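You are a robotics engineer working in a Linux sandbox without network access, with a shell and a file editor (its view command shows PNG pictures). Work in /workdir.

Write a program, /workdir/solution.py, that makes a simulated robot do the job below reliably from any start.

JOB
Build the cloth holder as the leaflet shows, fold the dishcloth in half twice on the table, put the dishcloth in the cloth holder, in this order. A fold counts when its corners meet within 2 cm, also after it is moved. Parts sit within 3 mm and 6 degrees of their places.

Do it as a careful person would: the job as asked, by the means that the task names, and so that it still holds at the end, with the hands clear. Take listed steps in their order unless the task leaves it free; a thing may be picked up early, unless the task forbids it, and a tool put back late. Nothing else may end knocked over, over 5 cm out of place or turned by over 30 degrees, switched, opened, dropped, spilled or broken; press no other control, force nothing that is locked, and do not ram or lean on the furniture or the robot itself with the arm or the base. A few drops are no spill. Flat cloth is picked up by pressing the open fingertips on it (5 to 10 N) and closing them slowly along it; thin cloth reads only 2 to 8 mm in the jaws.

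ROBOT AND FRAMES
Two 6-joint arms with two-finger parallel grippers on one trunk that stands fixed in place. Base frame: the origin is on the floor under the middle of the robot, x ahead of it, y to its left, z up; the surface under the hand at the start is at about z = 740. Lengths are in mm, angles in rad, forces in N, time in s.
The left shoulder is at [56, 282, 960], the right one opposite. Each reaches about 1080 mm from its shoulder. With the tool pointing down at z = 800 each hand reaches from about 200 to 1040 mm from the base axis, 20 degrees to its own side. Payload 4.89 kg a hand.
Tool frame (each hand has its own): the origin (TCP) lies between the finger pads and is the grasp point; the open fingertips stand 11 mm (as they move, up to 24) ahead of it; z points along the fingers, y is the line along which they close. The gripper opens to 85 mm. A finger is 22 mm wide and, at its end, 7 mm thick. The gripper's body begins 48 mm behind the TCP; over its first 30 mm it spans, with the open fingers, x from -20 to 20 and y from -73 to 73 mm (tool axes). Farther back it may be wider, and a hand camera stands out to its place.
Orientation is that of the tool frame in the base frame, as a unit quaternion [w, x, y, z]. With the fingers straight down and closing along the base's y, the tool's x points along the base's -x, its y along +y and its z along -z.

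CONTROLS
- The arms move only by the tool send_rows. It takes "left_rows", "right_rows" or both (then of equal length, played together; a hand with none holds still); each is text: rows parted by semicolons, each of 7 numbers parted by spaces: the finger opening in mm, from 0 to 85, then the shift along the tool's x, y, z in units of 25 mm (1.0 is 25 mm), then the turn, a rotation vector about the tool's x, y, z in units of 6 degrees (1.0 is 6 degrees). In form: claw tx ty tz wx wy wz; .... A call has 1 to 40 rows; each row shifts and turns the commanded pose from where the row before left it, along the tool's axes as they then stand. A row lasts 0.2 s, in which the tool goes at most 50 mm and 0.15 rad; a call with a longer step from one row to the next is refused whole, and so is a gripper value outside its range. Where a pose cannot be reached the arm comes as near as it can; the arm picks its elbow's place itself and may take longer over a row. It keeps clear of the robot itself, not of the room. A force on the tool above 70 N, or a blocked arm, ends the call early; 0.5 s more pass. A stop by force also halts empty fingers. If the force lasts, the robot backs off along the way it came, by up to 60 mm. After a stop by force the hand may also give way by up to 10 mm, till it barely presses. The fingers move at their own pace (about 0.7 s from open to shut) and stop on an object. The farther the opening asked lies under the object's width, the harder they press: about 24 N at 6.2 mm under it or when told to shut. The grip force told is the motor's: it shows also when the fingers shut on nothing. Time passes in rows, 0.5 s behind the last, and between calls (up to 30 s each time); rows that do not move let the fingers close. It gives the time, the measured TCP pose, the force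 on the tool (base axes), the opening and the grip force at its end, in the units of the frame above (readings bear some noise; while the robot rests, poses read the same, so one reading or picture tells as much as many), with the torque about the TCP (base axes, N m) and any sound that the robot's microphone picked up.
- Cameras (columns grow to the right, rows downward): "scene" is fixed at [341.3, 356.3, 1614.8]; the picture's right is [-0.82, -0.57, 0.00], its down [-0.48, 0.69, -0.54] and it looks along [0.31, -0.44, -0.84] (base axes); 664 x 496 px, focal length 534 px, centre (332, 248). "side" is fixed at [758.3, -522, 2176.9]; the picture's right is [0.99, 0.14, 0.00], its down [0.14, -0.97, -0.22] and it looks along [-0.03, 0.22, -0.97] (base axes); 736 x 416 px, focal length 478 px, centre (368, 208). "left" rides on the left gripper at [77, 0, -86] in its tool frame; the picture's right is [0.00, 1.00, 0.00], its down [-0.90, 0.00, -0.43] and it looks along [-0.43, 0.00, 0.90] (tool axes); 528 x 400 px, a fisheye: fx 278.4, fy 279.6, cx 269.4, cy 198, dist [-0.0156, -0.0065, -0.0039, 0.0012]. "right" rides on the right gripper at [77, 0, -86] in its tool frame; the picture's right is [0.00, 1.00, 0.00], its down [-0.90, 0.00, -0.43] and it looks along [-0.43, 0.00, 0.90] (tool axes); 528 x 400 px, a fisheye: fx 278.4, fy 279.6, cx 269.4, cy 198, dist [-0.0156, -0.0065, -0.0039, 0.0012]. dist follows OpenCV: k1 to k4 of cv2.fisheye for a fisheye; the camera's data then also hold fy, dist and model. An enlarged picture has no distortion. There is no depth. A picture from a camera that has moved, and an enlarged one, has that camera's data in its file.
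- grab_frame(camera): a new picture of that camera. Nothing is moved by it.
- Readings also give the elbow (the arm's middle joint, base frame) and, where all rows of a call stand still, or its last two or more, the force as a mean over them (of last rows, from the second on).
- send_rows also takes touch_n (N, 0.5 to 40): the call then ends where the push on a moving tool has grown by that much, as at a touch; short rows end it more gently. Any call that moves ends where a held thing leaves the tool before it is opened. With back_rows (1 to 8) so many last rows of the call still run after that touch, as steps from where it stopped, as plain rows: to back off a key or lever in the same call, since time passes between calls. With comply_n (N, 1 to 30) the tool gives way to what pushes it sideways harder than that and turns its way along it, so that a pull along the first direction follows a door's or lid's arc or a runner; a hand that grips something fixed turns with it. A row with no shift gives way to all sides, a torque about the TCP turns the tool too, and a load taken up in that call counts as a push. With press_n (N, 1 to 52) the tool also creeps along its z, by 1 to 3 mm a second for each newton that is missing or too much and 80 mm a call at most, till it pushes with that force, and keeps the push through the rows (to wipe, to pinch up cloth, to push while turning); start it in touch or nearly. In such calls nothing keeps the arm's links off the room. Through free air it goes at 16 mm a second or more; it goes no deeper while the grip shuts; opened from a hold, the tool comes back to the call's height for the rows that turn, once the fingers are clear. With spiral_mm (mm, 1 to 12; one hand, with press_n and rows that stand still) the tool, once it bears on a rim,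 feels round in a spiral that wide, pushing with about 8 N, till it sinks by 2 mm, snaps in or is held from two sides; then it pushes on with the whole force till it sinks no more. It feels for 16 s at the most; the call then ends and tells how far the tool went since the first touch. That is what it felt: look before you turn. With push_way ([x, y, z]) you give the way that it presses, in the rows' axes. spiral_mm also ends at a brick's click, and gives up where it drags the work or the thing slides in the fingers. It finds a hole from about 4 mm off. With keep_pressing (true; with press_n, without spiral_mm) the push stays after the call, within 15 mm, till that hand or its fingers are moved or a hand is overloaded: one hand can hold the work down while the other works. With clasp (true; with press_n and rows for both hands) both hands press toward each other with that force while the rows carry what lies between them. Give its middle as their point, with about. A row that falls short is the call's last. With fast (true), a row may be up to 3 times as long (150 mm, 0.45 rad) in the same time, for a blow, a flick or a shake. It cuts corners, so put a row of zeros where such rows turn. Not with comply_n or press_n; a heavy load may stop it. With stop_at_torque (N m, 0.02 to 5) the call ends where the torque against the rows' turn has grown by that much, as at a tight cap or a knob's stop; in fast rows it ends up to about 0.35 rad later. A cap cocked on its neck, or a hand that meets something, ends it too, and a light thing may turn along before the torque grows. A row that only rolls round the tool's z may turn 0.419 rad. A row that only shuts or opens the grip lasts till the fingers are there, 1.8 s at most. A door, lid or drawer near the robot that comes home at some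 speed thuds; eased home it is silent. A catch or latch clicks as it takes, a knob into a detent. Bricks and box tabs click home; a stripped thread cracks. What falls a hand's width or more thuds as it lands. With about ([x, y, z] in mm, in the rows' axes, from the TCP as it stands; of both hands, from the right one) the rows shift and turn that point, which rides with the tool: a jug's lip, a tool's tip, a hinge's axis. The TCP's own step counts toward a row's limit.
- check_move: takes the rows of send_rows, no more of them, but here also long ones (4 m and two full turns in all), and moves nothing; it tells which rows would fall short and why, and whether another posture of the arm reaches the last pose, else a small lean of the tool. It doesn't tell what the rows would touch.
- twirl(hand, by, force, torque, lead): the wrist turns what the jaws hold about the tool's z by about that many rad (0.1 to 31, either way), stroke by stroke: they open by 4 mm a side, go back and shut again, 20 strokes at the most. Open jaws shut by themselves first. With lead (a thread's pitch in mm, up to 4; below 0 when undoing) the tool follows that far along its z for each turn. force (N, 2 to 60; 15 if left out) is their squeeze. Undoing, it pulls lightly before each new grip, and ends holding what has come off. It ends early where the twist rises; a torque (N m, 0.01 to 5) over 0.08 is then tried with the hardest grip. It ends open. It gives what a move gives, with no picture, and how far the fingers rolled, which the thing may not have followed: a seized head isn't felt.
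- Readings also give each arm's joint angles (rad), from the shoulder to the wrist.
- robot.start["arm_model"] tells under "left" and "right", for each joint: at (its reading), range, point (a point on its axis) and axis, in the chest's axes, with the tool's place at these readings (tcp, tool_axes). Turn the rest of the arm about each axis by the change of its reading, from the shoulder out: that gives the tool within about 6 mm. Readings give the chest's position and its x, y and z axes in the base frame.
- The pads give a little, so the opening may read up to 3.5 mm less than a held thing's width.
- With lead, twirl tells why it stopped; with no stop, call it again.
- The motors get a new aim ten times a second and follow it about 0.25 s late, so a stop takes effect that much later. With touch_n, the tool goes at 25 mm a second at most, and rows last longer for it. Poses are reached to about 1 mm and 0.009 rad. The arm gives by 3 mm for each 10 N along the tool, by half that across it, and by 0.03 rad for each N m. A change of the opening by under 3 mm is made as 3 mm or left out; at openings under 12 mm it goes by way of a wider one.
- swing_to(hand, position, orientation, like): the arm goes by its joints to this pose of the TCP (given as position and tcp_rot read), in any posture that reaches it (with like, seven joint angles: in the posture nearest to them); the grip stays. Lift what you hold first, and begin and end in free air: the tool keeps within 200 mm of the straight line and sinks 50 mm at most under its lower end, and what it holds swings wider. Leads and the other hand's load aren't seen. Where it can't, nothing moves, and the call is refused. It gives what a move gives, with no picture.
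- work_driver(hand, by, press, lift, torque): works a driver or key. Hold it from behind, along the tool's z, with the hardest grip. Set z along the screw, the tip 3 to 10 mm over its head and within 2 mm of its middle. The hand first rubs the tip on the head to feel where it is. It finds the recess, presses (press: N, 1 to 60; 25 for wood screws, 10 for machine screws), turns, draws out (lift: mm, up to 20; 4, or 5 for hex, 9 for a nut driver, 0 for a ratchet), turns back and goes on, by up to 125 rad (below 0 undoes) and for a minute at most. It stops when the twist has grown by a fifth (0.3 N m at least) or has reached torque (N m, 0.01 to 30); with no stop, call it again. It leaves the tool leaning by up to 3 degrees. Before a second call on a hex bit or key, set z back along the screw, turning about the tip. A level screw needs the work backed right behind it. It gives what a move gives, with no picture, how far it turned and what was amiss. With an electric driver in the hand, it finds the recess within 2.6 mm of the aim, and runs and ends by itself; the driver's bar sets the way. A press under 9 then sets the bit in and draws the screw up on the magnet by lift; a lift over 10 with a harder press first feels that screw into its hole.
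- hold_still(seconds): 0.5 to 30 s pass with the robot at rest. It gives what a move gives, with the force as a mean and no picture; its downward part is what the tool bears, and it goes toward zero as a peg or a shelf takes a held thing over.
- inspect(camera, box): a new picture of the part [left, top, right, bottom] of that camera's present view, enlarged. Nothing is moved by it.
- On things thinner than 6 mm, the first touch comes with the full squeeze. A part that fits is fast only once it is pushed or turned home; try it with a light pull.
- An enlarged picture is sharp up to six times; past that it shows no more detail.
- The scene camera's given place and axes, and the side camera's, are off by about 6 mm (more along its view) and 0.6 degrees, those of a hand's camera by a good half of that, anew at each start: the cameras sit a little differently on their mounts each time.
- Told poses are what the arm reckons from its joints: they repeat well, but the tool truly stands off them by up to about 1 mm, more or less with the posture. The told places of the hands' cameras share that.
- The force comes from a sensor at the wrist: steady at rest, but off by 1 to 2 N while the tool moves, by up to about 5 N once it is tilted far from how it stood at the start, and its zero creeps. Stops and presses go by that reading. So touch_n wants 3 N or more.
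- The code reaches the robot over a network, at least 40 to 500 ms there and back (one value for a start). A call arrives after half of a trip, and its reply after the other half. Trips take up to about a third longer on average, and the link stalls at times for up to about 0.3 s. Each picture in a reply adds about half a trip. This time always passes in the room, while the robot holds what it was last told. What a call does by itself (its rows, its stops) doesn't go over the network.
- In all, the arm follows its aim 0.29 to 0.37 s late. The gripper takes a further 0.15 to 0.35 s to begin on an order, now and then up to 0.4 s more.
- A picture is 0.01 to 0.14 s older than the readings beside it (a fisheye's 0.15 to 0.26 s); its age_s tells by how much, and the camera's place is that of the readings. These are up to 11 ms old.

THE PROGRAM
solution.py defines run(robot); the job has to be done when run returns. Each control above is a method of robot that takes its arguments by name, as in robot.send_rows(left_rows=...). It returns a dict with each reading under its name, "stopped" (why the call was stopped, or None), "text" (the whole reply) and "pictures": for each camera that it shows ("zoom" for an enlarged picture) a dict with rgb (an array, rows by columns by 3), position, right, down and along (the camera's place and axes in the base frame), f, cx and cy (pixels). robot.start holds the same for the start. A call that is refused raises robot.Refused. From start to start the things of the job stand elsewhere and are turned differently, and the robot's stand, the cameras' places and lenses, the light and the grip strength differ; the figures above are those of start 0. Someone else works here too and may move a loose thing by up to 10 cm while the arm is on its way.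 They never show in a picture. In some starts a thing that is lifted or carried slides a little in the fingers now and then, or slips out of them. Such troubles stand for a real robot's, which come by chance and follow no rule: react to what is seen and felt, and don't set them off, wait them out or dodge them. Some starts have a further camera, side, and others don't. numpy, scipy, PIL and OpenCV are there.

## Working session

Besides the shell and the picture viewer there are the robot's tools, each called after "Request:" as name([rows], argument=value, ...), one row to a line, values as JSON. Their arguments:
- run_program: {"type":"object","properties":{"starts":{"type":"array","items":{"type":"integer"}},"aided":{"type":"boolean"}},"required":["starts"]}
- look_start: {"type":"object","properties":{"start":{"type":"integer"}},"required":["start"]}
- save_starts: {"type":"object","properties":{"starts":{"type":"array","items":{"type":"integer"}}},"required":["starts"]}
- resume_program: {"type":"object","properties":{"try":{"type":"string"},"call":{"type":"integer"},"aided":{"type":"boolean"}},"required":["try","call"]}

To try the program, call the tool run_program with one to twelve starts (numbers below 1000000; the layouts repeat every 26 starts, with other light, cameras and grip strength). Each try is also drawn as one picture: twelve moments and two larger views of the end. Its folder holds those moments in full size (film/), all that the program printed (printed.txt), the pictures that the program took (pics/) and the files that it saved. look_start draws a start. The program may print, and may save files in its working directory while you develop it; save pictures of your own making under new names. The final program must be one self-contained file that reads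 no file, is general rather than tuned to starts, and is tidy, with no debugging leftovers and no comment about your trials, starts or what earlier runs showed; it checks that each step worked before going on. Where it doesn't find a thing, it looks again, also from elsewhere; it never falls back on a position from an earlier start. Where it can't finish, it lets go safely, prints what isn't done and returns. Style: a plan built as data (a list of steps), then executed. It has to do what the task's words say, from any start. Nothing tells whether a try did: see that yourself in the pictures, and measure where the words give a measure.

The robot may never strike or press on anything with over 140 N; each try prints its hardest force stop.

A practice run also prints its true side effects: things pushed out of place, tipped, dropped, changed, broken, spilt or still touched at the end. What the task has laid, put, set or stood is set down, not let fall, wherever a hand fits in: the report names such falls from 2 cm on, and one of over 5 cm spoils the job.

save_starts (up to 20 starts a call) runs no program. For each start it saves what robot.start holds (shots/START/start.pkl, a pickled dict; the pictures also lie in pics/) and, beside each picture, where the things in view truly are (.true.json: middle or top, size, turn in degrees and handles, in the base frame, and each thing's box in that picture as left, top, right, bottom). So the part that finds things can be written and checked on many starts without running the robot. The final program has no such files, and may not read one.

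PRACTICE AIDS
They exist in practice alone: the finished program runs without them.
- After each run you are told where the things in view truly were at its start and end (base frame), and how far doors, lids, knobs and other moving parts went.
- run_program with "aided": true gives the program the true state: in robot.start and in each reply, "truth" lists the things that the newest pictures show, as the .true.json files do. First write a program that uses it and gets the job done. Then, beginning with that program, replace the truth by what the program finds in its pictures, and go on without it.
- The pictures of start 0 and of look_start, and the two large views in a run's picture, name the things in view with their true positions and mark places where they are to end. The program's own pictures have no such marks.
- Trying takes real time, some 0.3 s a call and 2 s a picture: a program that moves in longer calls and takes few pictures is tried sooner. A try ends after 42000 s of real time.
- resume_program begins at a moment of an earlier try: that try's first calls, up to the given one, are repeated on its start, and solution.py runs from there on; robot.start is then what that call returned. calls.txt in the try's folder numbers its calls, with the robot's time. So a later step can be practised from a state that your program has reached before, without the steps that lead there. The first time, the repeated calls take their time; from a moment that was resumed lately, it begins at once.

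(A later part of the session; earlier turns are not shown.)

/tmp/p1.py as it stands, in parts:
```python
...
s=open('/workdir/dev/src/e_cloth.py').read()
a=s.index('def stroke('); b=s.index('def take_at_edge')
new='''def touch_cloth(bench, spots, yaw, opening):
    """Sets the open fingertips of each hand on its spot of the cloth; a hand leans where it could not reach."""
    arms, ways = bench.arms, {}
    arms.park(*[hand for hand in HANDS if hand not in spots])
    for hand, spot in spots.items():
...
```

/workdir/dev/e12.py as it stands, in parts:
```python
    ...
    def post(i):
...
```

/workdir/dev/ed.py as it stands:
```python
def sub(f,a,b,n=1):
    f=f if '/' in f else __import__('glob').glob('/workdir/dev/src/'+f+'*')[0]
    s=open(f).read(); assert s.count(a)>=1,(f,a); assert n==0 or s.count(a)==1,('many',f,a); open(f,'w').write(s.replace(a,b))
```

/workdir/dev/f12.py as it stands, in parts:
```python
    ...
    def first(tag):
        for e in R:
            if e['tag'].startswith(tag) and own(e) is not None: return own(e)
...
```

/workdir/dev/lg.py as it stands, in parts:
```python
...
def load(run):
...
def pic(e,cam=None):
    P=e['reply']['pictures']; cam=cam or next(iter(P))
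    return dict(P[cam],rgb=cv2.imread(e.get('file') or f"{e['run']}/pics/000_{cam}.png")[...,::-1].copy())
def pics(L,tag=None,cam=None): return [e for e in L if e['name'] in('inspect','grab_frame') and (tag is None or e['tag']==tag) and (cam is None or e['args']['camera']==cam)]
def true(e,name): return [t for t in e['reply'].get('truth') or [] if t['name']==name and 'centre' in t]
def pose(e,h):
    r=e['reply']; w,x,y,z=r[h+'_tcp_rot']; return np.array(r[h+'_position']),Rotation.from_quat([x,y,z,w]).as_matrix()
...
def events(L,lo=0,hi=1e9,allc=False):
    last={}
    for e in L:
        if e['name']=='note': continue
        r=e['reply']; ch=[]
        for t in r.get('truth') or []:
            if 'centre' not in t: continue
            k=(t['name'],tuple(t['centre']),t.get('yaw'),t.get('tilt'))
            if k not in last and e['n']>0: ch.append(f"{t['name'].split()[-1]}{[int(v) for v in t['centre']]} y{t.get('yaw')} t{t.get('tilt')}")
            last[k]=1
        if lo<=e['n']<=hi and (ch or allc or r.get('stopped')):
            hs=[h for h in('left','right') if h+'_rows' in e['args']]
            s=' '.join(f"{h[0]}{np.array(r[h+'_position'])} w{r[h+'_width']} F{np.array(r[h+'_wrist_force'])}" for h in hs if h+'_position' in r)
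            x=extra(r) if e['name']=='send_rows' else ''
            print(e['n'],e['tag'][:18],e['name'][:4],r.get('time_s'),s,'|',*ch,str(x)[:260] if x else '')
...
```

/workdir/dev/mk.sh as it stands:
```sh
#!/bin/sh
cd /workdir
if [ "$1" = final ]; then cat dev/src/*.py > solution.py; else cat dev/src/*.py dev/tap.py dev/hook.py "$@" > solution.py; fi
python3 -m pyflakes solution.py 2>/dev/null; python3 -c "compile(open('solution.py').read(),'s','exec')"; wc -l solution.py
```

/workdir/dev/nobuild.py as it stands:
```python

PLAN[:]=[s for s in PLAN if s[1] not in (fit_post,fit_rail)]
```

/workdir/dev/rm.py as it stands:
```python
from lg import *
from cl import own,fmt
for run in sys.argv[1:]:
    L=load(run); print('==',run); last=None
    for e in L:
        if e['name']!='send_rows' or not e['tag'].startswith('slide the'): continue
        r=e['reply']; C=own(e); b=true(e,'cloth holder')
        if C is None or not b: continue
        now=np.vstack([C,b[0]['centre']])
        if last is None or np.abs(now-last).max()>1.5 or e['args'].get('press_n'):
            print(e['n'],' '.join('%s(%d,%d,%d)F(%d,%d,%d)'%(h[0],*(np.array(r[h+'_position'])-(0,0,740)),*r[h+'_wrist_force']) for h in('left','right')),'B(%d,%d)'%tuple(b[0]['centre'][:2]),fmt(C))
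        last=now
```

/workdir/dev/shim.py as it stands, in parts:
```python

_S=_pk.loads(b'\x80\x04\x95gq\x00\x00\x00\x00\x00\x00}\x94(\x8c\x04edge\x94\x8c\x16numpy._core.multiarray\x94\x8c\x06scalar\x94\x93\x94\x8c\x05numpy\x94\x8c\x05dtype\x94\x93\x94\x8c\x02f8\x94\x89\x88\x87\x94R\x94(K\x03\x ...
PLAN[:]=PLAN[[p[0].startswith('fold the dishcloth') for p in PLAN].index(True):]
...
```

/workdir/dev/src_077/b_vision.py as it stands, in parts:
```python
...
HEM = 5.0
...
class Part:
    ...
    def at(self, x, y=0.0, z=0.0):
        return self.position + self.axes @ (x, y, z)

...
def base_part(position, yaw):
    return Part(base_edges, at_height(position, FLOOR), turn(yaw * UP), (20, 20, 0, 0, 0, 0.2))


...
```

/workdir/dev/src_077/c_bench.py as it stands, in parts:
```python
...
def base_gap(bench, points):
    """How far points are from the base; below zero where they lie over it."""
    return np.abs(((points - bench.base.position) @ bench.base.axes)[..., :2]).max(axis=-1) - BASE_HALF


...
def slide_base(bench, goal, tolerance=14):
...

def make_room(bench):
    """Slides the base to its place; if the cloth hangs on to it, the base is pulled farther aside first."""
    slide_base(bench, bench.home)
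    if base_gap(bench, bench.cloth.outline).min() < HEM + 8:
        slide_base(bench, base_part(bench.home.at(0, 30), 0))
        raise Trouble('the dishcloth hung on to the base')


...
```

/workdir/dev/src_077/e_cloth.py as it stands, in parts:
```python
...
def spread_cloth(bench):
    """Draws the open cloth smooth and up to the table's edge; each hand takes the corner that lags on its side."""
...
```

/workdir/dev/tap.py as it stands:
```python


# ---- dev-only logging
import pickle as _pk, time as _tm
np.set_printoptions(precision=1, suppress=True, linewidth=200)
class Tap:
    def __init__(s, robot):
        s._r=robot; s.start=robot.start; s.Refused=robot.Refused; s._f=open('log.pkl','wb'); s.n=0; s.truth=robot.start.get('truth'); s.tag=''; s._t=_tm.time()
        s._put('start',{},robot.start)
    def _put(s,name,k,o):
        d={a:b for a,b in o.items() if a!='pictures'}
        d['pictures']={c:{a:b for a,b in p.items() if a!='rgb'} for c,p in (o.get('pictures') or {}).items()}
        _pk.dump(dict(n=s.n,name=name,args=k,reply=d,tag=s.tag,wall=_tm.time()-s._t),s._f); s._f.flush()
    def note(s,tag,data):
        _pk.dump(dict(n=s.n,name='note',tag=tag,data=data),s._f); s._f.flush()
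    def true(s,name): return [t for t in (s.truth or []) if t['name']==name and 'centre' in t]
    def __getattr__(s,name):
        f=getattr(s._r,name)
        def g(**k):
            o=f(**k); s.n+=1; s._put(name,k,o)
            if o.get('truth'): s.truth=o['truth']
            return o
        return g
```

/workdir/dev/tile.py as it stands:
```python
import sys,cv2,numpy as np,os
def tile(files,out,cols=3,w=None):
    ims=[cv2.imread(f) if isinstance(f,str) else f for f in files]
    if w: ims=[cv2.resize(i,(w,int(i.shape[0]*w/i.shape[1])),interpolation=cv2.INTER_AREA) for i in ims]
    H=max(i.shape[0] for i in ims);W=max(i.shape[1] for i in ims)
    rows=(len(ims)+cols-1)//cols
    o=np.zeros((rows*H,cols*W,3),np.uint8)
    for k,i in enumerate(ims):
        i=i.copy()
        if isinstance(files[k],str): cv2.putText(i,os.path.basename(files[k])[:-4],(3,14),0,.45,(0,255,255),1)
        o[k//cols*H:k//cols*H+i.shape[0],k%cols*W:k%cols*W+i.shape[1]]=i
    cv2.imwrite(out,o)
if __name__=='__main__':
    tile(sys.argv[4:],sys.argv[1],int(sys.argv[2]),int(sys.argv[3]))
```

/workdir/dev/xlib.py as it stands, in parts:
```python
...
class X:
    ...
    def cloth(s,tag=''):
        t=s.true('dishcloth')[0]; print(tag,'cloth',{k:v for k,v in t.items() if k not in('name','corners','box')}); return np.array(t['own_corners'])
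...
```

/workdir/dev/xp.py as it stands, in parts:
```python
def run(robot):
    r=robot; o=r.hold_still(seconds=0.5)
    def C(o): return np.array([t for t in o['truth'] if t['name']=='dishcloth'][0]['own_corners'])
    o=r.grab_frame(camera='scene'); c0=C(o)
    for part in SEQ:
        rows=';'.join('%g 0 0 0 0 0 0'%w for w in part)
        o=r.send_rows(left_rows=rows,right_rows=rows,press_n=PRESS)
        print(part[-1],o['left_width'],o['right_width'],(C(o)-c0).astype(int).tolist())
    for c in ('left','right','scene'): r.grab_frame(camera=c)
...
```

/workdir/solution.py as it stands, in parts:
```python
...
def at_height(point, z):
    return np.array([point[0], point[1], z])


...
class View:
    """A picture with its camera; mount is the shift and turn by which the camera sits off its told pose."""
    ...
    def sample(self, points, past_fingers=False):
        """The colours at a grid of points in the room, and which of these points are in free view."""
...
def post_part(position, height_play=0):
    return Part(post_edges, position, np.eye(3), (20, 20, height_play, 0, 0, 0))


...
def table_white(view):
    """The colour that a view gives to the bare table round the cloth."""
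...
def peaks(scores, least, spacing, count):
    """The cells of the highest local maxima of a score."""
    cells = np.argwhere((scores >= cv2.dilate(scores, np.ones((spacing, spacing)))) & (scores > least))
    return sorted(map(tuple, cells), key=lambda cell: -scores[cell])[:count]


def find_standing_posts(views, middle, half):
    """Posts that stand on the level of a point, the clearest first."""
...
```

```bash
cd /workdir/dev && grep -n "bench.home\|FOLDING_ROOM\|make_room" src/*.py; python3 - <<'E'
from lg import *
L=load('078_start1158')
for e in L:
    if e['name']=='send_rows' and 8<=e['n']<=19: print(e['n'],e['reply']['right_width'],e['reply']['right_finger_force'],e['reply']['right_ft_torque'],e['reply']['right_position'])
from ed import sub
sub('c_','''def make_room(bench):
    """Slides the base to its place; if the cloth hangs on to it, the base is pulled farther aside first."""
    slide_base(bench, bench.home)
    if base_gap(bench, bench.cloth.outline).min() < HEM + 8:
        slide_base(bench, base_part(bench.home.at(0, 30), 0))
''','''def cloth_clings(bench):
    return base_gap(bench, bench.cloth.outline).min() < HEM + 8


def make_room(bench):
    """Slides the base to its place; if the cloth comes along, the base is pulled farther and the cloth drawn back."""
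    slide_base(bench, bench.home)
    if cloth_clings(bench):
        slide_base(bench, base_part(bench.home.at(0, 30), 0))
        if not cloth_clings(bench):
            spread_cloth(bench)
''')
E
./mk.sh dev/nobuild.py
```

```text
src/c_bench.py:71:    bench.board, bench.home = spot_board(views, bench.edge), base_goal(bench)
src/c_bench.py:99:        make_room(bench)
src/c_bench.py:106:FOLDING_ROOM = 50.0         # between the cloth and the holder
src/c_bench.py:113:        goal = base_part((bench.edge + margin + BASE_HALF, cloth_side + FOLDING_ROOM + BASE_HALF), 0)
src/c_bench.py:195:def make_room(bench):
src/c_bench.py:197:    slide_base(bench, bench.home)
src/c_bench.py:199:        slide_base(bench, base_part(bench.home.at(0, 30), 0))
src/d_build.py:152:    slide_base(bench, bench.home, 30)
src/e_cloth.py:42:    return bench.base.position[1] - BASE_HALF - FOLDING_ROOM - CLOTH_SIDE / (2, 2, 3)[bench.folds]
src/z_plan.py:11:    ('slide the base clear of the dishcloth', make_room),
8 85.2 0.4 [-0.1, 0.0, 0.0] [605.3, -90.6, 755.3]
9 86.0 2.1 [-0.16, 0.34, 0.01] [606.3, -90.3, 753.3]
10 88.0 6.0 [-0.14, 0.12, -0.04] [606.6, -89.7, 751.4]
11 88.0 6.0 [-0.1, 0.15, -0.03] [606.7, -89.7, 751.4]
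12 88.0 6.2 [-0.11, 0.13, -0.02] [606.7, -89.7, 751.4]
13 88.0 3.4 [0.01, 0.05, -0.42] [607.0, -86.6, 750.6]
14 88.0 1.0 [-0.01, -0.02, -0.39] [606.8, -86.6, 749.0]
15 88.0 0.1 [-0.12, 0.02, -0.26] [606.3, -86.5, 743.2]
16 88.0 0.0 [-0.14, 0.06, -0.18] [606.7, -86.5, 737.7]
17 88.0 0.0 [-0.09, 0.0, -0.01] [606.8, -88.0, 736.8]
18 88.0 0.0 [-0.12, 0.06, -0.03] [606.8, -88.1, 736.8]
19 85.2 0.2 [-0.07, -0.04, -0.02] [606.1, -90.3, 880.7]
1596 solution.py
```

Request:
run_program(starts=[1158], aided=true)

```text
start 1158: the program ran to its end; ended at 525 s after 207 calls; force stops 0; side effects: none; picture: runs/079_start1158/film.png
truly, at the start (base frame, mm): cloth holder middle [607.0, 98.0, 754.0], turned -84.0 degrees; corner post middle [555.0, -405.0, 784.0], turned -90.0 degrees; corner post middle [615.0, -405.0, 784.0], turned -90.0 degrees; corner post middle [675.0, -405.0, 784.0], turned -90.0 degrees; corner post middle [735.0, -405.0, 784.0], turned -90.0 degrees; holder rail middle [635.0, -652.0, 752.0], turned -114.0 degrees; holder rail middle [645.0, -520.0, 757.0], turned -90.0 degrees; holder rail middle [645.0, -465.0, 757.0], turned -90.0 degrees; dishcloth middle [655.0, -179.0, 743.0], its own corners [[502.0, -25.0, 757.0], [497.0, -321.0, 745.0], [800.0, -332.0, 743.0], [804.0, -30.0, 743.0]], 100% lying open; table top [845.0, -190.0, 740.0], turned 90.0 degrees; cloth holder top [607.0, 98.0, 754.0], turned -84.0 degrees; rail board middle [645.0, -490.0, 750.0], turned -90.0 degrees; cloth holder leaflet middle [977.0, -221.0, 873.0], turned -69.0 degrees
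truly, at the end (base frame, mm): cloth holder middle [674.0, 143.0, 754.0], turned -88.0 degrees; corner post middle [555.0, -405.0, 784.0], turned -90.0 degrees; corner post middle [615.0, -405.0, 784.0], turned -90.0 degrees; corner post middle [675.0, -405.0, 784.0], turned -90.0 degrees; corner post middle [735.0, -405.0, 784.0], turned -90.0 degrees; holder rail middle [635.0, -652.0, 752.0], turned -114.0 degrees; holder rail middle [645.0, -520.0, 757.0], turned -90.0 degrees; holder rail middle [645.0, -465.0, 757.0], turned -90.0 degrees; dishcloth middle [671.0, 138.0, 770.0], its own corners [[590.0, 83.0, 757.0], [596.0, 75.0, 773.0], [584.0, 82.0, 766.0], [587.0, 87.0, 762.0]], 26% lying open; table top [845.0, -190.0, 740.0], turned 90.0 degrees; cloth holder top [674.0, 143.0, 754.0], turned -88.0 degrees; rail board middle [645.0, -490.0, 750.0], turned -90.0 degrees; red t-shirt middle [745.0, 517.0, 742.0], its own corners (two of the hem, then the upper outer ends) [[578.0, 286.0, 742.0], [911.0, 285.0, 742.0], [997.0, 631.0, 742.0], [492.0, 631.0, 743.0]], the middle of its top edge [745.0, 719.0, 742.0], 100% lying open
slide the base clear of the dishcloth: the dishcloth hung on to the base
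wall 1092
```

```bash
cd /workdir/dev && python3 rm.py 079_start1158 | tail -22; cat src/d_build.py | sed -n '1,/^def .*rail/p'
```

```text
16 l(570,250,40)F(3,-13,0) r(606,-86,1)F(-1,10,22) B(666,147) (550,37,16) (478,-252,5) (771,-325,3) (780,-24,3)
17 l(571,256,40)F(3,-13,0) r(606,-86,-2)F(0,9,19) B(668,156) (555,43,16) (477,-244,5) (768,-324,3) (775,-23,3)
18 l(575,262,41)F(0,0,0) r(606,-88,-2)F(1,5,18) B(671,146) (557,20,18) (476,-247,5) (768,-323,3) (773,-22,3)
19 l(575,262,41)F(1,1,0) r(606,-88,-3)F(0,4,19) B(667,141) (559,10,22) (476,-247,5) (768,-323,3) (773,-22,3)
20 l(575,262,41)F(1,0,0) r(606,-91,141)F(0,0,0) B(667,141) (560,12,23) (474,-256,5) (768,-324,3) (775,-22,3)
30 l(428,691,221)F(0,0,0) r(601,-55,12)F(0,0,20) B(667,141) (559,12,22) (474,-256,5) (768,-324,3) (776,-22,3)
33 l(553,230,41)F(0,2,0) r(601,-55,11)F(-1,0,23) B(668,139) (561,8,23) (474,-256,5) (768,-324,3) (775,-22,3)
34 l(574,242,40)F(-4,-1,2) r(601,-55,11)F(-1,0,23) B(681,143) (562,19,19) (474,-256,5) (768,-324,3) (775,-22,3)
49 l(430,692,216)F(0,0,0) r(599,-46,12)F(0,0,22) B(681,143) (564,20,19) (474,-256,5) (768,-324,3) (774,-22,3)
50 l(573,240,105)F(0,0,0) r(599,-45,11)F(-2,-1,25) B(681,143) (564,19,19) (474,-256,5) (769,-323,3) (772,-21,3)
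53 l(576,272,40)F(0,-2,0) r(599,-45,11)F(-2,0,25) B(676,165) (564,24,3) (474,-256,5) (769,-323,3) (772,-21,3)
66 l(590,-1,28)F(1,0,1) r(500,-237,28)F(0,0,3) B(676,165) (565,25,3) (474,-256,3) (769,-323,3) (773,-21,3)
67 l(590,-1,28)F(0,0,3) r(500,-237,28)F(-1,0,3) B(676,165) (565,25,3) (474,-256,3) (769,-323,3) (773,-21,3)
68 l(478,-30,28)F(1,0,3) r(476,-292,28)F(0,1,3) B(676,165) (447,-15,3) (457,-317,3) (761,-313,3) (740,-11,3)
69 l(478,-30,148)F(0,0,0) r(476,-292,28)F(0,1,3) B(676,165) (445,-18,3) (457,-317,3) (761,-313,3) (740,-11,3)
70 l(478,-30,148)F(0,0,0) r(476,-292,148)F(0,0,0) B(676,165) (445,-18,3) (457,-317,5) (761,-313,3) (740,-11,3)
76 l(720,-38,29)F(0,0,1) r(483,-296,28)F(0,0,2) B(676,165) (445,-18,3) (457,-317,3) (761,-313,3) (740,-11,3)
77 l(720,-38,28)F(0,0,3) r(483,-296,28)F(0,0,3) B(676,165) (445,-18,3) (457,-317,3) (761,-313,3) (740,-11,3)
78 l(736,-38,28)F(-1,0,4) r(477,-297,28)F(0,1,4) B(676,165) (456,-16,3) (451,-317,3) (754,-315,3) (757,-13,3)
79 l(737,-38,148)F(0,0,0) r(477,-297,28)F(0,1,5) B(676,165) (455,-16,3) (451,-317,3) (754,-317,3) (754,-16,3)
80 l(737,-38,148)F(0,0,0) r(477,-297,148)F(-1,0,0) B(676,165) (455,-16,3) (451,-316,5) (754,-317,3) (754,-16,3)
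91 l(575,36,40)F(0,3,0) r(430,-691,220)F(0,0,0) B(674,144) (455,-16,3) (451,-316,5) (754,-317,3) (754,-16,3)


# ---------------------------------------------------------------- the posts

POST_GRIP = 44.0            # height of the TCP over the foot of a post that it holds


def holds_part(arms, hand):
    return arms.claw[hand] == 0 and abs(arms.width(hand) - BAR) < 2.5


def check_post(bench, hand, foot):
    """Hovers over a place and returns the post that stands there, if one does."""
    bench.arms.travel(hand, foot + (12, 0, 125), pointing_down(), foot[2] + 125, claw=40)
    view = bench.arms.snap(hand, foot + 40 * UP, 45)
    posts = find_standing_posts([view], foot, 12)
    if not posts:
        return None
    level = FLOOR if base_gap(bench, foot) < 0 else BOARD if posts[0].position[2] > TABLE + 4 else TABLE
    post = post_part(at_height(posts[0].position, level))
    fit([post], [view], (2.5, 1.5, 1.2))
    return post if post.support > 0.45 else None


def carrying_height(bench, start, end):
    """How high the TCP has to be to carry a post between two places; low unless another post is in the way."""
    way = np.linspace(start, end, 100)
    others = [post.position for post in bench.posts] + [bench.socket(corner) for corner in bench.filled]
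    return TABLE + 95 if all(flat_distance(way.T, other).min() > 38 for other in others) else TRAVEL


def sight_socket(bench, hand, corner, height):
    """Carries a post to just behind a socket and corrects the base's pose from there."""
    arms = bench.arms
    for _ in range(2):
        arms.travel(hand, at_height(bench.socket(corner) + (12, 0, 0), TABLE + 95), pointing_down(), height, step=35)
        base = Part(base_edges, bench.base.position, bench.base.axes, (3, 3, 0, 0, 0, 0.002))
        fit([base], [arms.snap(hand, bench.socket(corner) - (10, 0, 0), 70)], (4, 2, 1.2))
        if base.support > 0.4:
            bench.base = base
            return
        locate_base(bench)
        height = TRAVEL
    raise Trouble('the socket was not seen')


def seat_post(bench, hand, seat, axes):
    """Sets a held post down with the TCP at the seat, feeling round for the socket if it meets the rim."""
    arms = bench.arms
    arms.move(hand, seat + (SOCKET_DEPTH + 8) * UP, axes, step=15)
    arms.lower(hand, seat - 4 * UP, axes)
    for feeling in ({}, {'spiral_mm': 4}, {'spiral_mm': 8}):
        if arms.position(hand)[2] > seat[2] + 9:
            arms.grip([hand], [0] * 5, press_n=10, push_way=list(-axes[2]), **feeling)
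    if arms.position(hand)[2] > seat[2] + 9 or not holds_part(arms, hand):
        raise Trouble('the post did not go into its socket')
    arms.grip([hand], [40])


def lay_post_on_cloth(bench, hand, middle, yaw, spot):
    """Takes a fallen post by its sides or, where the fingers find no room there, by its ends."""
    arms = bench.arms
    for along, aside in ((0, 0), (16, 0), (-16, 0), (0, 8), (0, -8)):
        twist, wide, narrow = (np.pi / 2, POST_LENGTH + 10, POST_LENGTH - 7) if aside else (0, BAR + 10, 0)
        over = at_height(middle + turn(yaw * UP) @ (along, aside, 0), TABLE + 65)
        hand_yaw = wrap(yaw + twist, np.pi)
        arms.travel(hand, over, pointing_down(hand_yaw), claw=wide)
        arms.lower(hand, at_height(over, TABLE + 5))
        arms.move(hand, arms.position(hand) + 2 * UP)
        arms.grip([hand], [wide - 6, narrow])
        if arms.width(hand) > narrow + 4:
            break
        arms.grip([hand], [wide])
    else:
        raise Trouble('the fallen post was not gripped')
    arms.grip([hand], [0])
    crosswise = pointing_down(np.copysign(np.pi / 2 - twist, hand_yaw))
    arms.travel(hand, at_height(spot, TABLE + 50), crosswise, carrying_height(bench, middle, spot) - 35, step=35)
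    arms.lower(hand, at_height(spot, TABLE + 10))
    arms.grip([hand], [wide + 5])


def stand_up(bench, spot):
    """Takes the post that lies on the cloth with slanting fingers and sets it upright in the relay socket."""
    arms = bench.arms
    seen = find_post_on_cloth(arms.look('right', spot, 70, 200), spot)
    if seen is None:
        raise Trouble('the post does not lie on the dishcloth')
    foot, yaw = seen
    slanting, upright = pointing_down(yaw, -np.pi / 4, yaw), pointing_down(np.pi / 2, np.pi / 4, np.pi / 2)
    grasp, _ = by_tips(foot + 26.5 * heading(yaw), slanting, BAR)
    arms.travel('right', grasp + 20 * UP, slanting, claw=26)
    arms.lower('right', grasp - 12 * UP)
    arms.move('right', arms.position('right') + 2 * UP)
    arms.grip(['right'], [18, 0])
    if not holds_part(arms, 'right'):
        raise Trouble('the lying post was not gripped')
    seat = bench.socket(RELAY) + upright @ slanting.T @ (arms.position('right') - foot)
    arms.follow({'right': arms.way_over('right', at_height(spot, TABLE + 90), upright, TABLE + 70)})
    arms.move('right', at_height(seat, TABLE + 100), step=35)
    seat_post(bench, 'right', seat, upright)
    arms.move('right', arms.position('right') - 45 * upright[:, 2], step=15)
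    return post_part(bench.socket(RELAY))


def spare_post(bench):
    """A loose standing post; one that has fallen over is stood up first."""
    sockets = [bench.socket(corner) for corner in bench.filled]

    def fallen(view, place, half):
        return [(middle, yaw) for middle, yaw in find_lying_posts([view], place, half)
                if middle[0] > bench.edge and not view.in_line(middle, [socket + 34 * UP for socket in sockets])]

    def finder(view, place):
        standing = [post for post in find_standing_posts([view], place, 170)
                    if all(flat_distance(post.position, socket) > 15 for socket in sockets)]
        if standing:
            return standing
        for guess, _ in fallen(view, place, 210):
            hand, spot = bench.taker(guess), bench.cloth.middle - (70, 30, 0)
            for middle, yaw in fallen(bench.arms.look(hand, guess, 85, 220), guess, 70):
                lay_post_on_cloth(bench, hand, middle, yaw, spot)
                return [stand_up(bench, spot)]
        return None

    if not bench.posts:
        places = [bench.base.position, bench.board, *bench.lost] if bench.lost else [bench.board]
        bench.posts = bench.search(finder, places, 380, 'loose post')
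    return min(bench.posts, key=lambda post: flat_distance(post.position, bench.socket(RELAY)))


def move_post(bench, hand, post, corner):
    arms, expected = bench.arms, post.position
    post = check_post(bench, hand, expected)
    if post is None:
        bench.lost.insert(0, expected)
        raise Trouble('the post is no longer where it was seen')
    grasp = post.at(0, 0, POST_GRIP)
    arms.move(hand, grasp + 52 * UP, pointing_down())
    if arms.lower(hand, grasp, step=5):
        raise Trouble('something is in the way at the post')
    arms.grip([hand], [20, 0])
    if not holds_part(arms, hand):
        raise Trouble('the post was not gripped')
    hold = (arms.position(hand) - post.position) * (1, 0, 1)
    sight_socket(bench, hand, corner, carrying_height(bench, post.position, bench.socket(corner)))
    seat_post(bench, hand, bench.socket(corner) + hold, pointing_down())


def fit_post(bench, corner):
    """Brings a post into a socket, by way of the relay socket if no hand reaches both."""
    slide_base(bench, bench.home, 30)
    post = spare_post(bench)
    bench.posts.remove(post)
    hand = bench.taker(post.position)
    if not bench.reaches(hand, bench.socket(corner)):
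        move_post(bench, hand, post, RELAY)
        hand, post = 'left', post_part(bench.socket(RELAY))
    if flat_distance(post.position, bench.socket(corner)) > 6:
        move_post(bench, hand, post, corner)
    post = check_post(bench, hand, bench.socket(corner))
    if post is None or flat_distance(post.position, bench.socket(corner)) > 6:
        bench.lost.insert(0, bench.socket(corner))
        raise Trouble('no post stands in the socket')
    bench.filled.add(corner)


# ---------------------------------------------------------------- the rails

RAIL_GRIP = 13.0            # height of the TCP over the top of a rail that it holds
RAIL_OFFSET = 20.0          # from a rail's middle to the grip that puts one eye under the camera
EASY_YAW = {'left': -0.6, 'right': 0.2}     # of the two ways to grip a rail, a hand takes the one nearer to this


def aligned(rail, yaw):
```

```bash
cd /workdir && sed -n '/^def find_standing_posts/,/^def [a-z_]*(.*$/p' dev/src/b_vision.py | head -5; awk '/^def find_standing_posts/{f=1} f&&/^def find_lying/{exit} f' dev/src/b_vision.py | head -50; awk '/^def post_part/{f=1} /^class Map/{exit} f' dev/src/b_vision.py; python3 - <<'E'
import json,glob
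for f in sorted(glob.glob('/workdir/runs/077_start1164/pics/*.json'))[14:34]:
    p=json.load(open(f)); print(f.split('/')[-1],p['position'],round(p['f']))
E
```

```text
def find_standing_posts(views, middle, half):
    """Posts that stand on the level of a point, the clearest first."""
    top = Map(views, middle, half, 1.5)
    edges = post_edges(heading(0))
    scores, counts = np.zeros(top.seen.shape), np.zeros(top.seen.shape)
def find_standing_posts(views, middle, half):
    """Posts that stand on the level of a point, the clearest first."""
    top = Map(views, middle, half, 1.5)
    edges = post_edges(heading(0))
    scores, counts = np.zeros(top.seen.shape), np.zeros(top.seen.shape)
    for view in views:
        front = unit((view.eye - top.points) * (1, 1, 0) + 1e-6)
        frames = np.stack([front, np.cross(UP, front), np.broadcast_to(UP, front.shape)], axis=-1)
        for edge in edges:
            (inside, seen), (outside, _) = (view.sample(top.points + frames @ (edge[:3] + side * edge[3:6]))
                                            for side in (-1.1, 1.1))
            step = inside - outside
            contrast = step @ edge[6:] if edge[6:].any() else np.abs(step).mean(axis=2)
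            scores += seen * np.tanh(contrast / 15)
            counts += seen
    scores /= np.maximum(counts, 0.7 * len(views) * len(edges))
    posts = [post_part(top.points[cell], 8) for cell in peaks(scores, 0.45, 15, 8)]
    for post in posts:
        fit([post], views, (2.5, 2))
    return sorted((post for post in posts if post.support > 0.5), key=lambda post: -post.support)


def post_part(position, height_play=0):
    return Part(post_edges, position, np.eye(3), (20, 20, height_play, 0, 0, 0))


# ---------------------------------------------------------------- fitting parts to edges

def falls(profiles, tints):
    """How steeply each colour profile loses its tint or, without a tint, changes at all."""
    slopes = -np.gradient(cv2.GaussianBlur(profiles, (9, 1), 1.5), axis=1)
    return np.where(tints.any(axis=1)[:, None], np.einsum('nkc,nc->nk', slopes, tints),
                    np.linalg.norm(slopes, axis=2) / np.sqrt(3))


class Trace:
    """The edges that one view shows near a part's outline."""

    def __init__(self, part, view, reach):
        edges = part.edges((view.eye - part.position) @ part.axes)
        points, normals = part.position + edges[:, :3] @ part.axes.T, edges[:, 3:6] @ part.axes.T
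        offsets = np.linspace(-reach, reach, 31)
        profiles, seen = view.sample(points[:, None] + normals[:, None] * offsets[:, None])
        slopes = falls(profiles, edges[:, 6:])
        peaks = slopes.argmax(axis=1)
        crest = np.maximum(slopes - 0.5 * slopes.max(axis=1, keepdims=True), 1e-9)
        close = np.abs(np.arange(31) - peaks[:, None]) <= 6
        found = points + normals * np.average(np.tile(offsets, (len(edges), 1)), 1, crest * close)[:, None]
        contrast = np.sum(slopes * close, axis=1)
        keep = seen.all(axis=1) & (contrast > 6) & (peaks > 1) & (peaks < 29)
        self.view, self.model, self.in_view = view, edges[keep, :3], seen.all(axis=1).sum()
        self.weights = np.sqrt(np.minimum(contrast[keep] / 30, 1))
        tangents = np.cross(part.axes[:, 2], normals)
        self.planes = unit(np.cross(view.local(found), view.local(found + tangents)))[keep]

    def misses(self, position, axes, mount=None):
        """By how many mm the outline misses the traced edges with the part at a pose."""
        return np.sum(self.view.local(position + self.model @ axes.T, mount) * self.planes, axis=1)


def fit(parts, views, reaches=(5, 3, 2), mount=None):
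    """Moves parts onto the edges in the views; given a camera's mount, it corrects that as well."""
    mount_play = np.array([3, 3, 4, 0.006, 0.006, 0.006])
    for reach in reaches:
        traces = [[Trace(part, view, reach) for view in views] for part in parts]

        def misses(values):
            values = values.reshape(-1, 6)
            errors = np.concatenate([
                trace.misses(*part.nudged(change), values[-1] * mount_play if trace.view.mount is mount else None)
                * trace.weights for part, change, own in zip(parts, values, traces) for trace in own])
            tolerance = reach / 8
            return np.append(errors / (1 + (errors / tolerance) ** 2) ** 0.35, 0.3 * values)

        start = np.append(np.zeros(6 * len(parts)), [] if mount is None else mount / mount_play)
        best = least_squares(misses, start, max_nfev=30).x.reshape(-1, 6)
        if mount is not None:
            mount[:] = best[-1] * mount_play
        for part, change, own in zip(parts, best, traces):
            part.position, part.axes = part.nudged(change)
            hits = sum(np.sum(np.abs(trace.misses(part.position, part.axes)) < 0.6) for trace in own)
            part.support = hits / max(sum(trace.in_view for trace in own), 30)


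def best_fit(guesses, views):
    for guess in guesses:
        fit([guess], views, (7, 4, 2.5))
    return max(guesses, key=lambda guess: guess.support)


# ---------------------------------------------------------------- finding things by their colours

034_zoom.json [581.8, 241.2, 986.7] 308
038_zoom.json [584.6, 346.7, 1129.8] 413
041_zoom.json [538.0, -297.0, 1128.0] 433
045_zoom.json [431.8, -206.5, 959.6] 1008
052_zoom.json [668.4, 449.7, 920.9] 595
060_zoom.json [669.6, 445.9, 965.0] 1034
064_zoom.json [585.5, 344.3, 1130.8] 413
066_zoom.json [585.4, 344.6, 1127.9] 436
069_zoom.json [668.2, 448.5, 963.8] 1026
072_zoom.json [586.1, 344.4, 1131.5] 415
075_zoom.json [584.3, 346.0, 1127.0] 433
077_zoom.json [668.9, 448.2, 965.2] 1034
081_zoom.json [585.0, 344.9, 1131.8] 415
083_zoom.json [585.2, 344.4, 1127.0] 431
085_zoom.json [668.3, 448.0, 964.2] 1034
088_zoom.json [586.9, 344.2, 1132.5] 417
090_zoom.json [584.3, 344.5, 1126.4] 431
092_zoom.json [537.2, -296.2, 1126.3] 433
096_zoom.json [489.9, -207.7, 965.1] 1052
103_zoom.json [460.3, 447.0, 918.4] 588
```

```bash
cd /workdir/dev && P=../runs/077_start1164/pics; python3 tile.py /tmp/p.png 3 400 $P/060_zoom.png $P/069_zoom.png $P/085_zoom.png; cat > /tmp/t.py <<'E'
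import sys,json; sys.path.insert(0,'/workdir/dev'); sys.path.insert(0,'/workdir')
from lg import *
import solution as S
S.fit=S._fit
def view(f,w=128):
    p=json.load(open(f[:-3]+'json')); p['rgb']=cv2.imread(f)[...,::-1].copy(); return S.View(p,np.zeros(6),w)
P='/workdir/runs/077_start1164/pics/'
w=S.table_white(view(P+'000_left.png'))
for n in ('060','069','077','085'):
    v=view(P+n+'_zoom.png',w)
    _pk=S.peaks
    def pk(s,*a): print(' score',s.max(),end=' '); return _pk(s,0.1,*a[1:])
    def ft(parts,*a): S._fit(parts,*a); print('sup %.2f'%parts[0].support,parts[0].position,end=' ')
    S.peaks=pk; S.fit=ft
    r=S.find_standing_posts([v],np.array([735,448,754.]),12); S.peaks=_pk
    p=S.post_part(S.at_height(r[0].position,754) if r else (735,448,754)); ft([p],[v],(2.5,1.5,1.2)); print()
E
python3 /tmp/t.py
```

```text
 score 0.48423854576329967 sup 0.58 [733.9 448.5 750.5] sup 0.73 [732.8 448.4 754. ] 
 score 0.4684841759803971 sup 0.56 [733.7 448.3 751.2] sup 0.23 [721.6 435.5 762.3] sup 0.71 [732.7 448.3 754. ] 
 score 0.438561591222758 sup 0.62 [734.3 448.4 750.7] sup 0.75 [733.  448.3 754. ] 
 score 0.4404865264717646 sup 0.62 [734.2 448.2 751. ] sup 0.77 [733.1 448.1 754. ] 
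```

View /tmp/p.png

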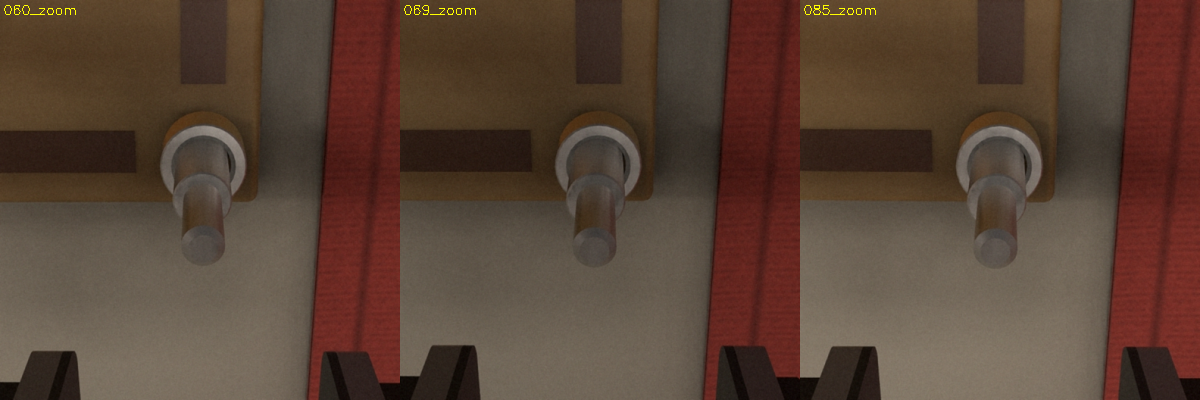

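```bash
cd /workdir/dev && cat > /tmp/t.py <<'E'
import sys,json; sys.path.insert(0,'/workdir/dev'); sys.path.insert(0,'/workdir')
from lg import *
import solution as S
from multiprocessing import Pool
_pk=S.peaks
def probe(v,foot):
    o={}
    def pk(s,*a): o['s']=s.max(); return _pk(s,0.0,*a[1:])[:1]
    def ft(parts,*a): S._fit(parts,*a); o.setdefault('p',parts[0])
    S.peaks=pk; S.fit=ft
    S.find_standing_posts([v],foot,12)
    if 'p' not in o: return o['s'],0,0
    p=S.post_part(S.at_height(o['p'].position,foot[2])); S._fit([p],[v],(2.5,1.5,1.2))
    return o['s'],o['p'].support,p.support
def one(run):
    try: L=load(run)
    except Exception: return []
    st=pickle.loads([e for e in L if e['name']=='note' and e['tag']=='state'][-1]['data']); out=[]
    first=[np.array(t['centre']) for t in true(L[0],'corner post')]
    for e in pics(L):
        if not e['tag'].startswith(('set the','put on')) or 'file' not in e: continue
        h=e['args']['camera']; P,A=pose(e,h)
        if P[2]>900: continue
        v=S.View(pic(e),st['mount'][h],st['white'][h])
        b=true(e,'cloth holder')
        feet=[S.at_height(p,750) for p in first]
        if b: feet+=[S.base_part(b[0]['centre'],st['base'][1]).at(104*x,104*y) for x,y in S.CORNERS]
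        for f in feet:
            if not v.sample(np.array([[f+(0,0,68),f+(0,0,14),f+(8,8,68),f+(-8,-8,14)]]))[1].all() or np.linalg.norm(f-v.eye)>280: continue
            d=min([np.linalg.norm(np.array(t['centre'])-f-(0,0,34)) for t in true(e,'corner post')]+[99])
            out.append((d<4,f[2]>752,*probe(v,f)))
    return out
R=sorted(glob.glob('/workdir/runs/072_*')+glob.glob('/workdir/runs/067_*')+glob.glob('/workdir/runs/069_*'))
X=np.array(sum(Pool(6).map(one,R),[]),float)
np.set_printoptions(precision=2)
for a in (1,0):
    for b in (1,0):
        x=X[(X[:,0]==a)&(X[:,1]==b)][:,2:]
        if len(x): print('post' if a else 'empty','socket' if b else 'board',len(x),*np.percentile(x,[0,2,50,98,100],axis=0).T)
x=X[X[:,0]==0][:,2:]; print(x[np.argsort(-np.minimum(x[:,1],x[:,2]))[:6]])
E
timeout 550 python3 /tmp/t.py
```

```text
multiprocessing.pool.RemoteTraceback: 
"""
Traceback (most recent call last):
  File "/tmp/t.py", line 22, in one
    h=e['args']['camera']; P,A=pose(e,h)
                               ~~~~^^^^^
  File "/workdir/dev/lg.py", line 22, in pose
    r=e['reply']; w,x,y,z=r[h+'_tcp_rot']; return np.array(r[h+'_position']),Rotation.from_quat([x,y,z,w]).as_matrix()
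                          ~^^^^^^^^^^^^^^
KeyError: 'left_tcp_rot'
"""

The above exception was the direct cause of the following exception:

Traceback (most recent call last):
  File "/tmp/t.py", line 34, in <module>
    X=np.array(sum(Pool(6).map(one,R),[]),float)
                   ~~~~~~~~~~~^^^^^^^
KeyError: 'left_tcp_rot'
```

```bash
cd /workdir/dev && sed -i "s/h=e\['args'\]\['camera'\]; P,A=pose(e,h)/h=e['args']['camera']; P=next(iter(e['reply']['pictures'].values()))['position']/; s/if P\[2\]>900: continue/if not 935<P[2]<1010: continue/" /tmp/t.py && timeout 550 python3 /tmp/t.py 2>&1 | tail -14
```

```text
post socket 213 [0.36 0.41 0.67 0.9  0.93] [0.27 0.3  0.67 0.9  0.9 ] [0.29 0.34 0.81 0.98 0.98]
post board 96 [0.75 0.78 0.85 0.88 0.89] [0.75 0.77 0.85 0.92 0.94] [0.85 0.85 0.92 0.96 0.98]
[]
```

```bash
cd /workdir/dev && sed -i "s/('set the','put on')/('set the','calib')/; s/935<P\[2\]<1010/900<P[2]<1060/; s/>280/>330/; s/f+(0,0,68),f+(0,0,14),f+(8,8,68)/f+(0,0,44),f+(0,0,14),f+(8,8,44)/" /tmp/t.py && timeout 570 python3 /tmp/t.py 2>&1 | tail -14
```

```text
post socket 137 [0.57 0.58 0.73 0.92 0.93] [0.58 0.62 0.75 0.9  0.9 ] [0.73 0.75 0.88 0.98 0.98]
post board 96 [0.75 0.78 0.85 0.88 0.89] [0.75 0.77 0.85 0.92 0.94] [0.85 0.85 0.92 0.96 0.98]
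empty socket 327 [0.15 0.2  0.3  0.51 0.63] [0.05 0.09 0.19 0.42 0.52] [0.02 0.06 0.18 0.38 0.48]
[[0.49 0.42 0.44]
 [0.48 0.42 0.4 ]
 [0.62 0.38 0.38]
 [0.63 0.44 0.38]
 [0.54 0.38 0.4 ]
 [0.41 0.44 0.38]]
```

```bash
cd /workdir/dev && python3 - <<'E'
from ed import sub
sub('b_','''def find_standing_posts(views, middle, half):''','''def find_standing_posts(views, middle, half, least_support=0.5):''')
sub('b_','peaks(scores, 0.45, 15, 8)]','peaks(scores, 0.9 * least_support, 15, 8)]')
sub('b_','''for post in posts if post.support > 0.5), key''','''for post in posts if post.support > least_support), key''')
sub('d_','find_standing_posts([view], foot, 12)','find_standing_posts([view], foot, 12, 0.35)')
sub('d_','return post if post.support > 0.45 else None','return post if post.support > 0.53 else None')
E
./mk.sh final; awk 'length>120' ../solution.py
```

```text
1546 solution.py
```

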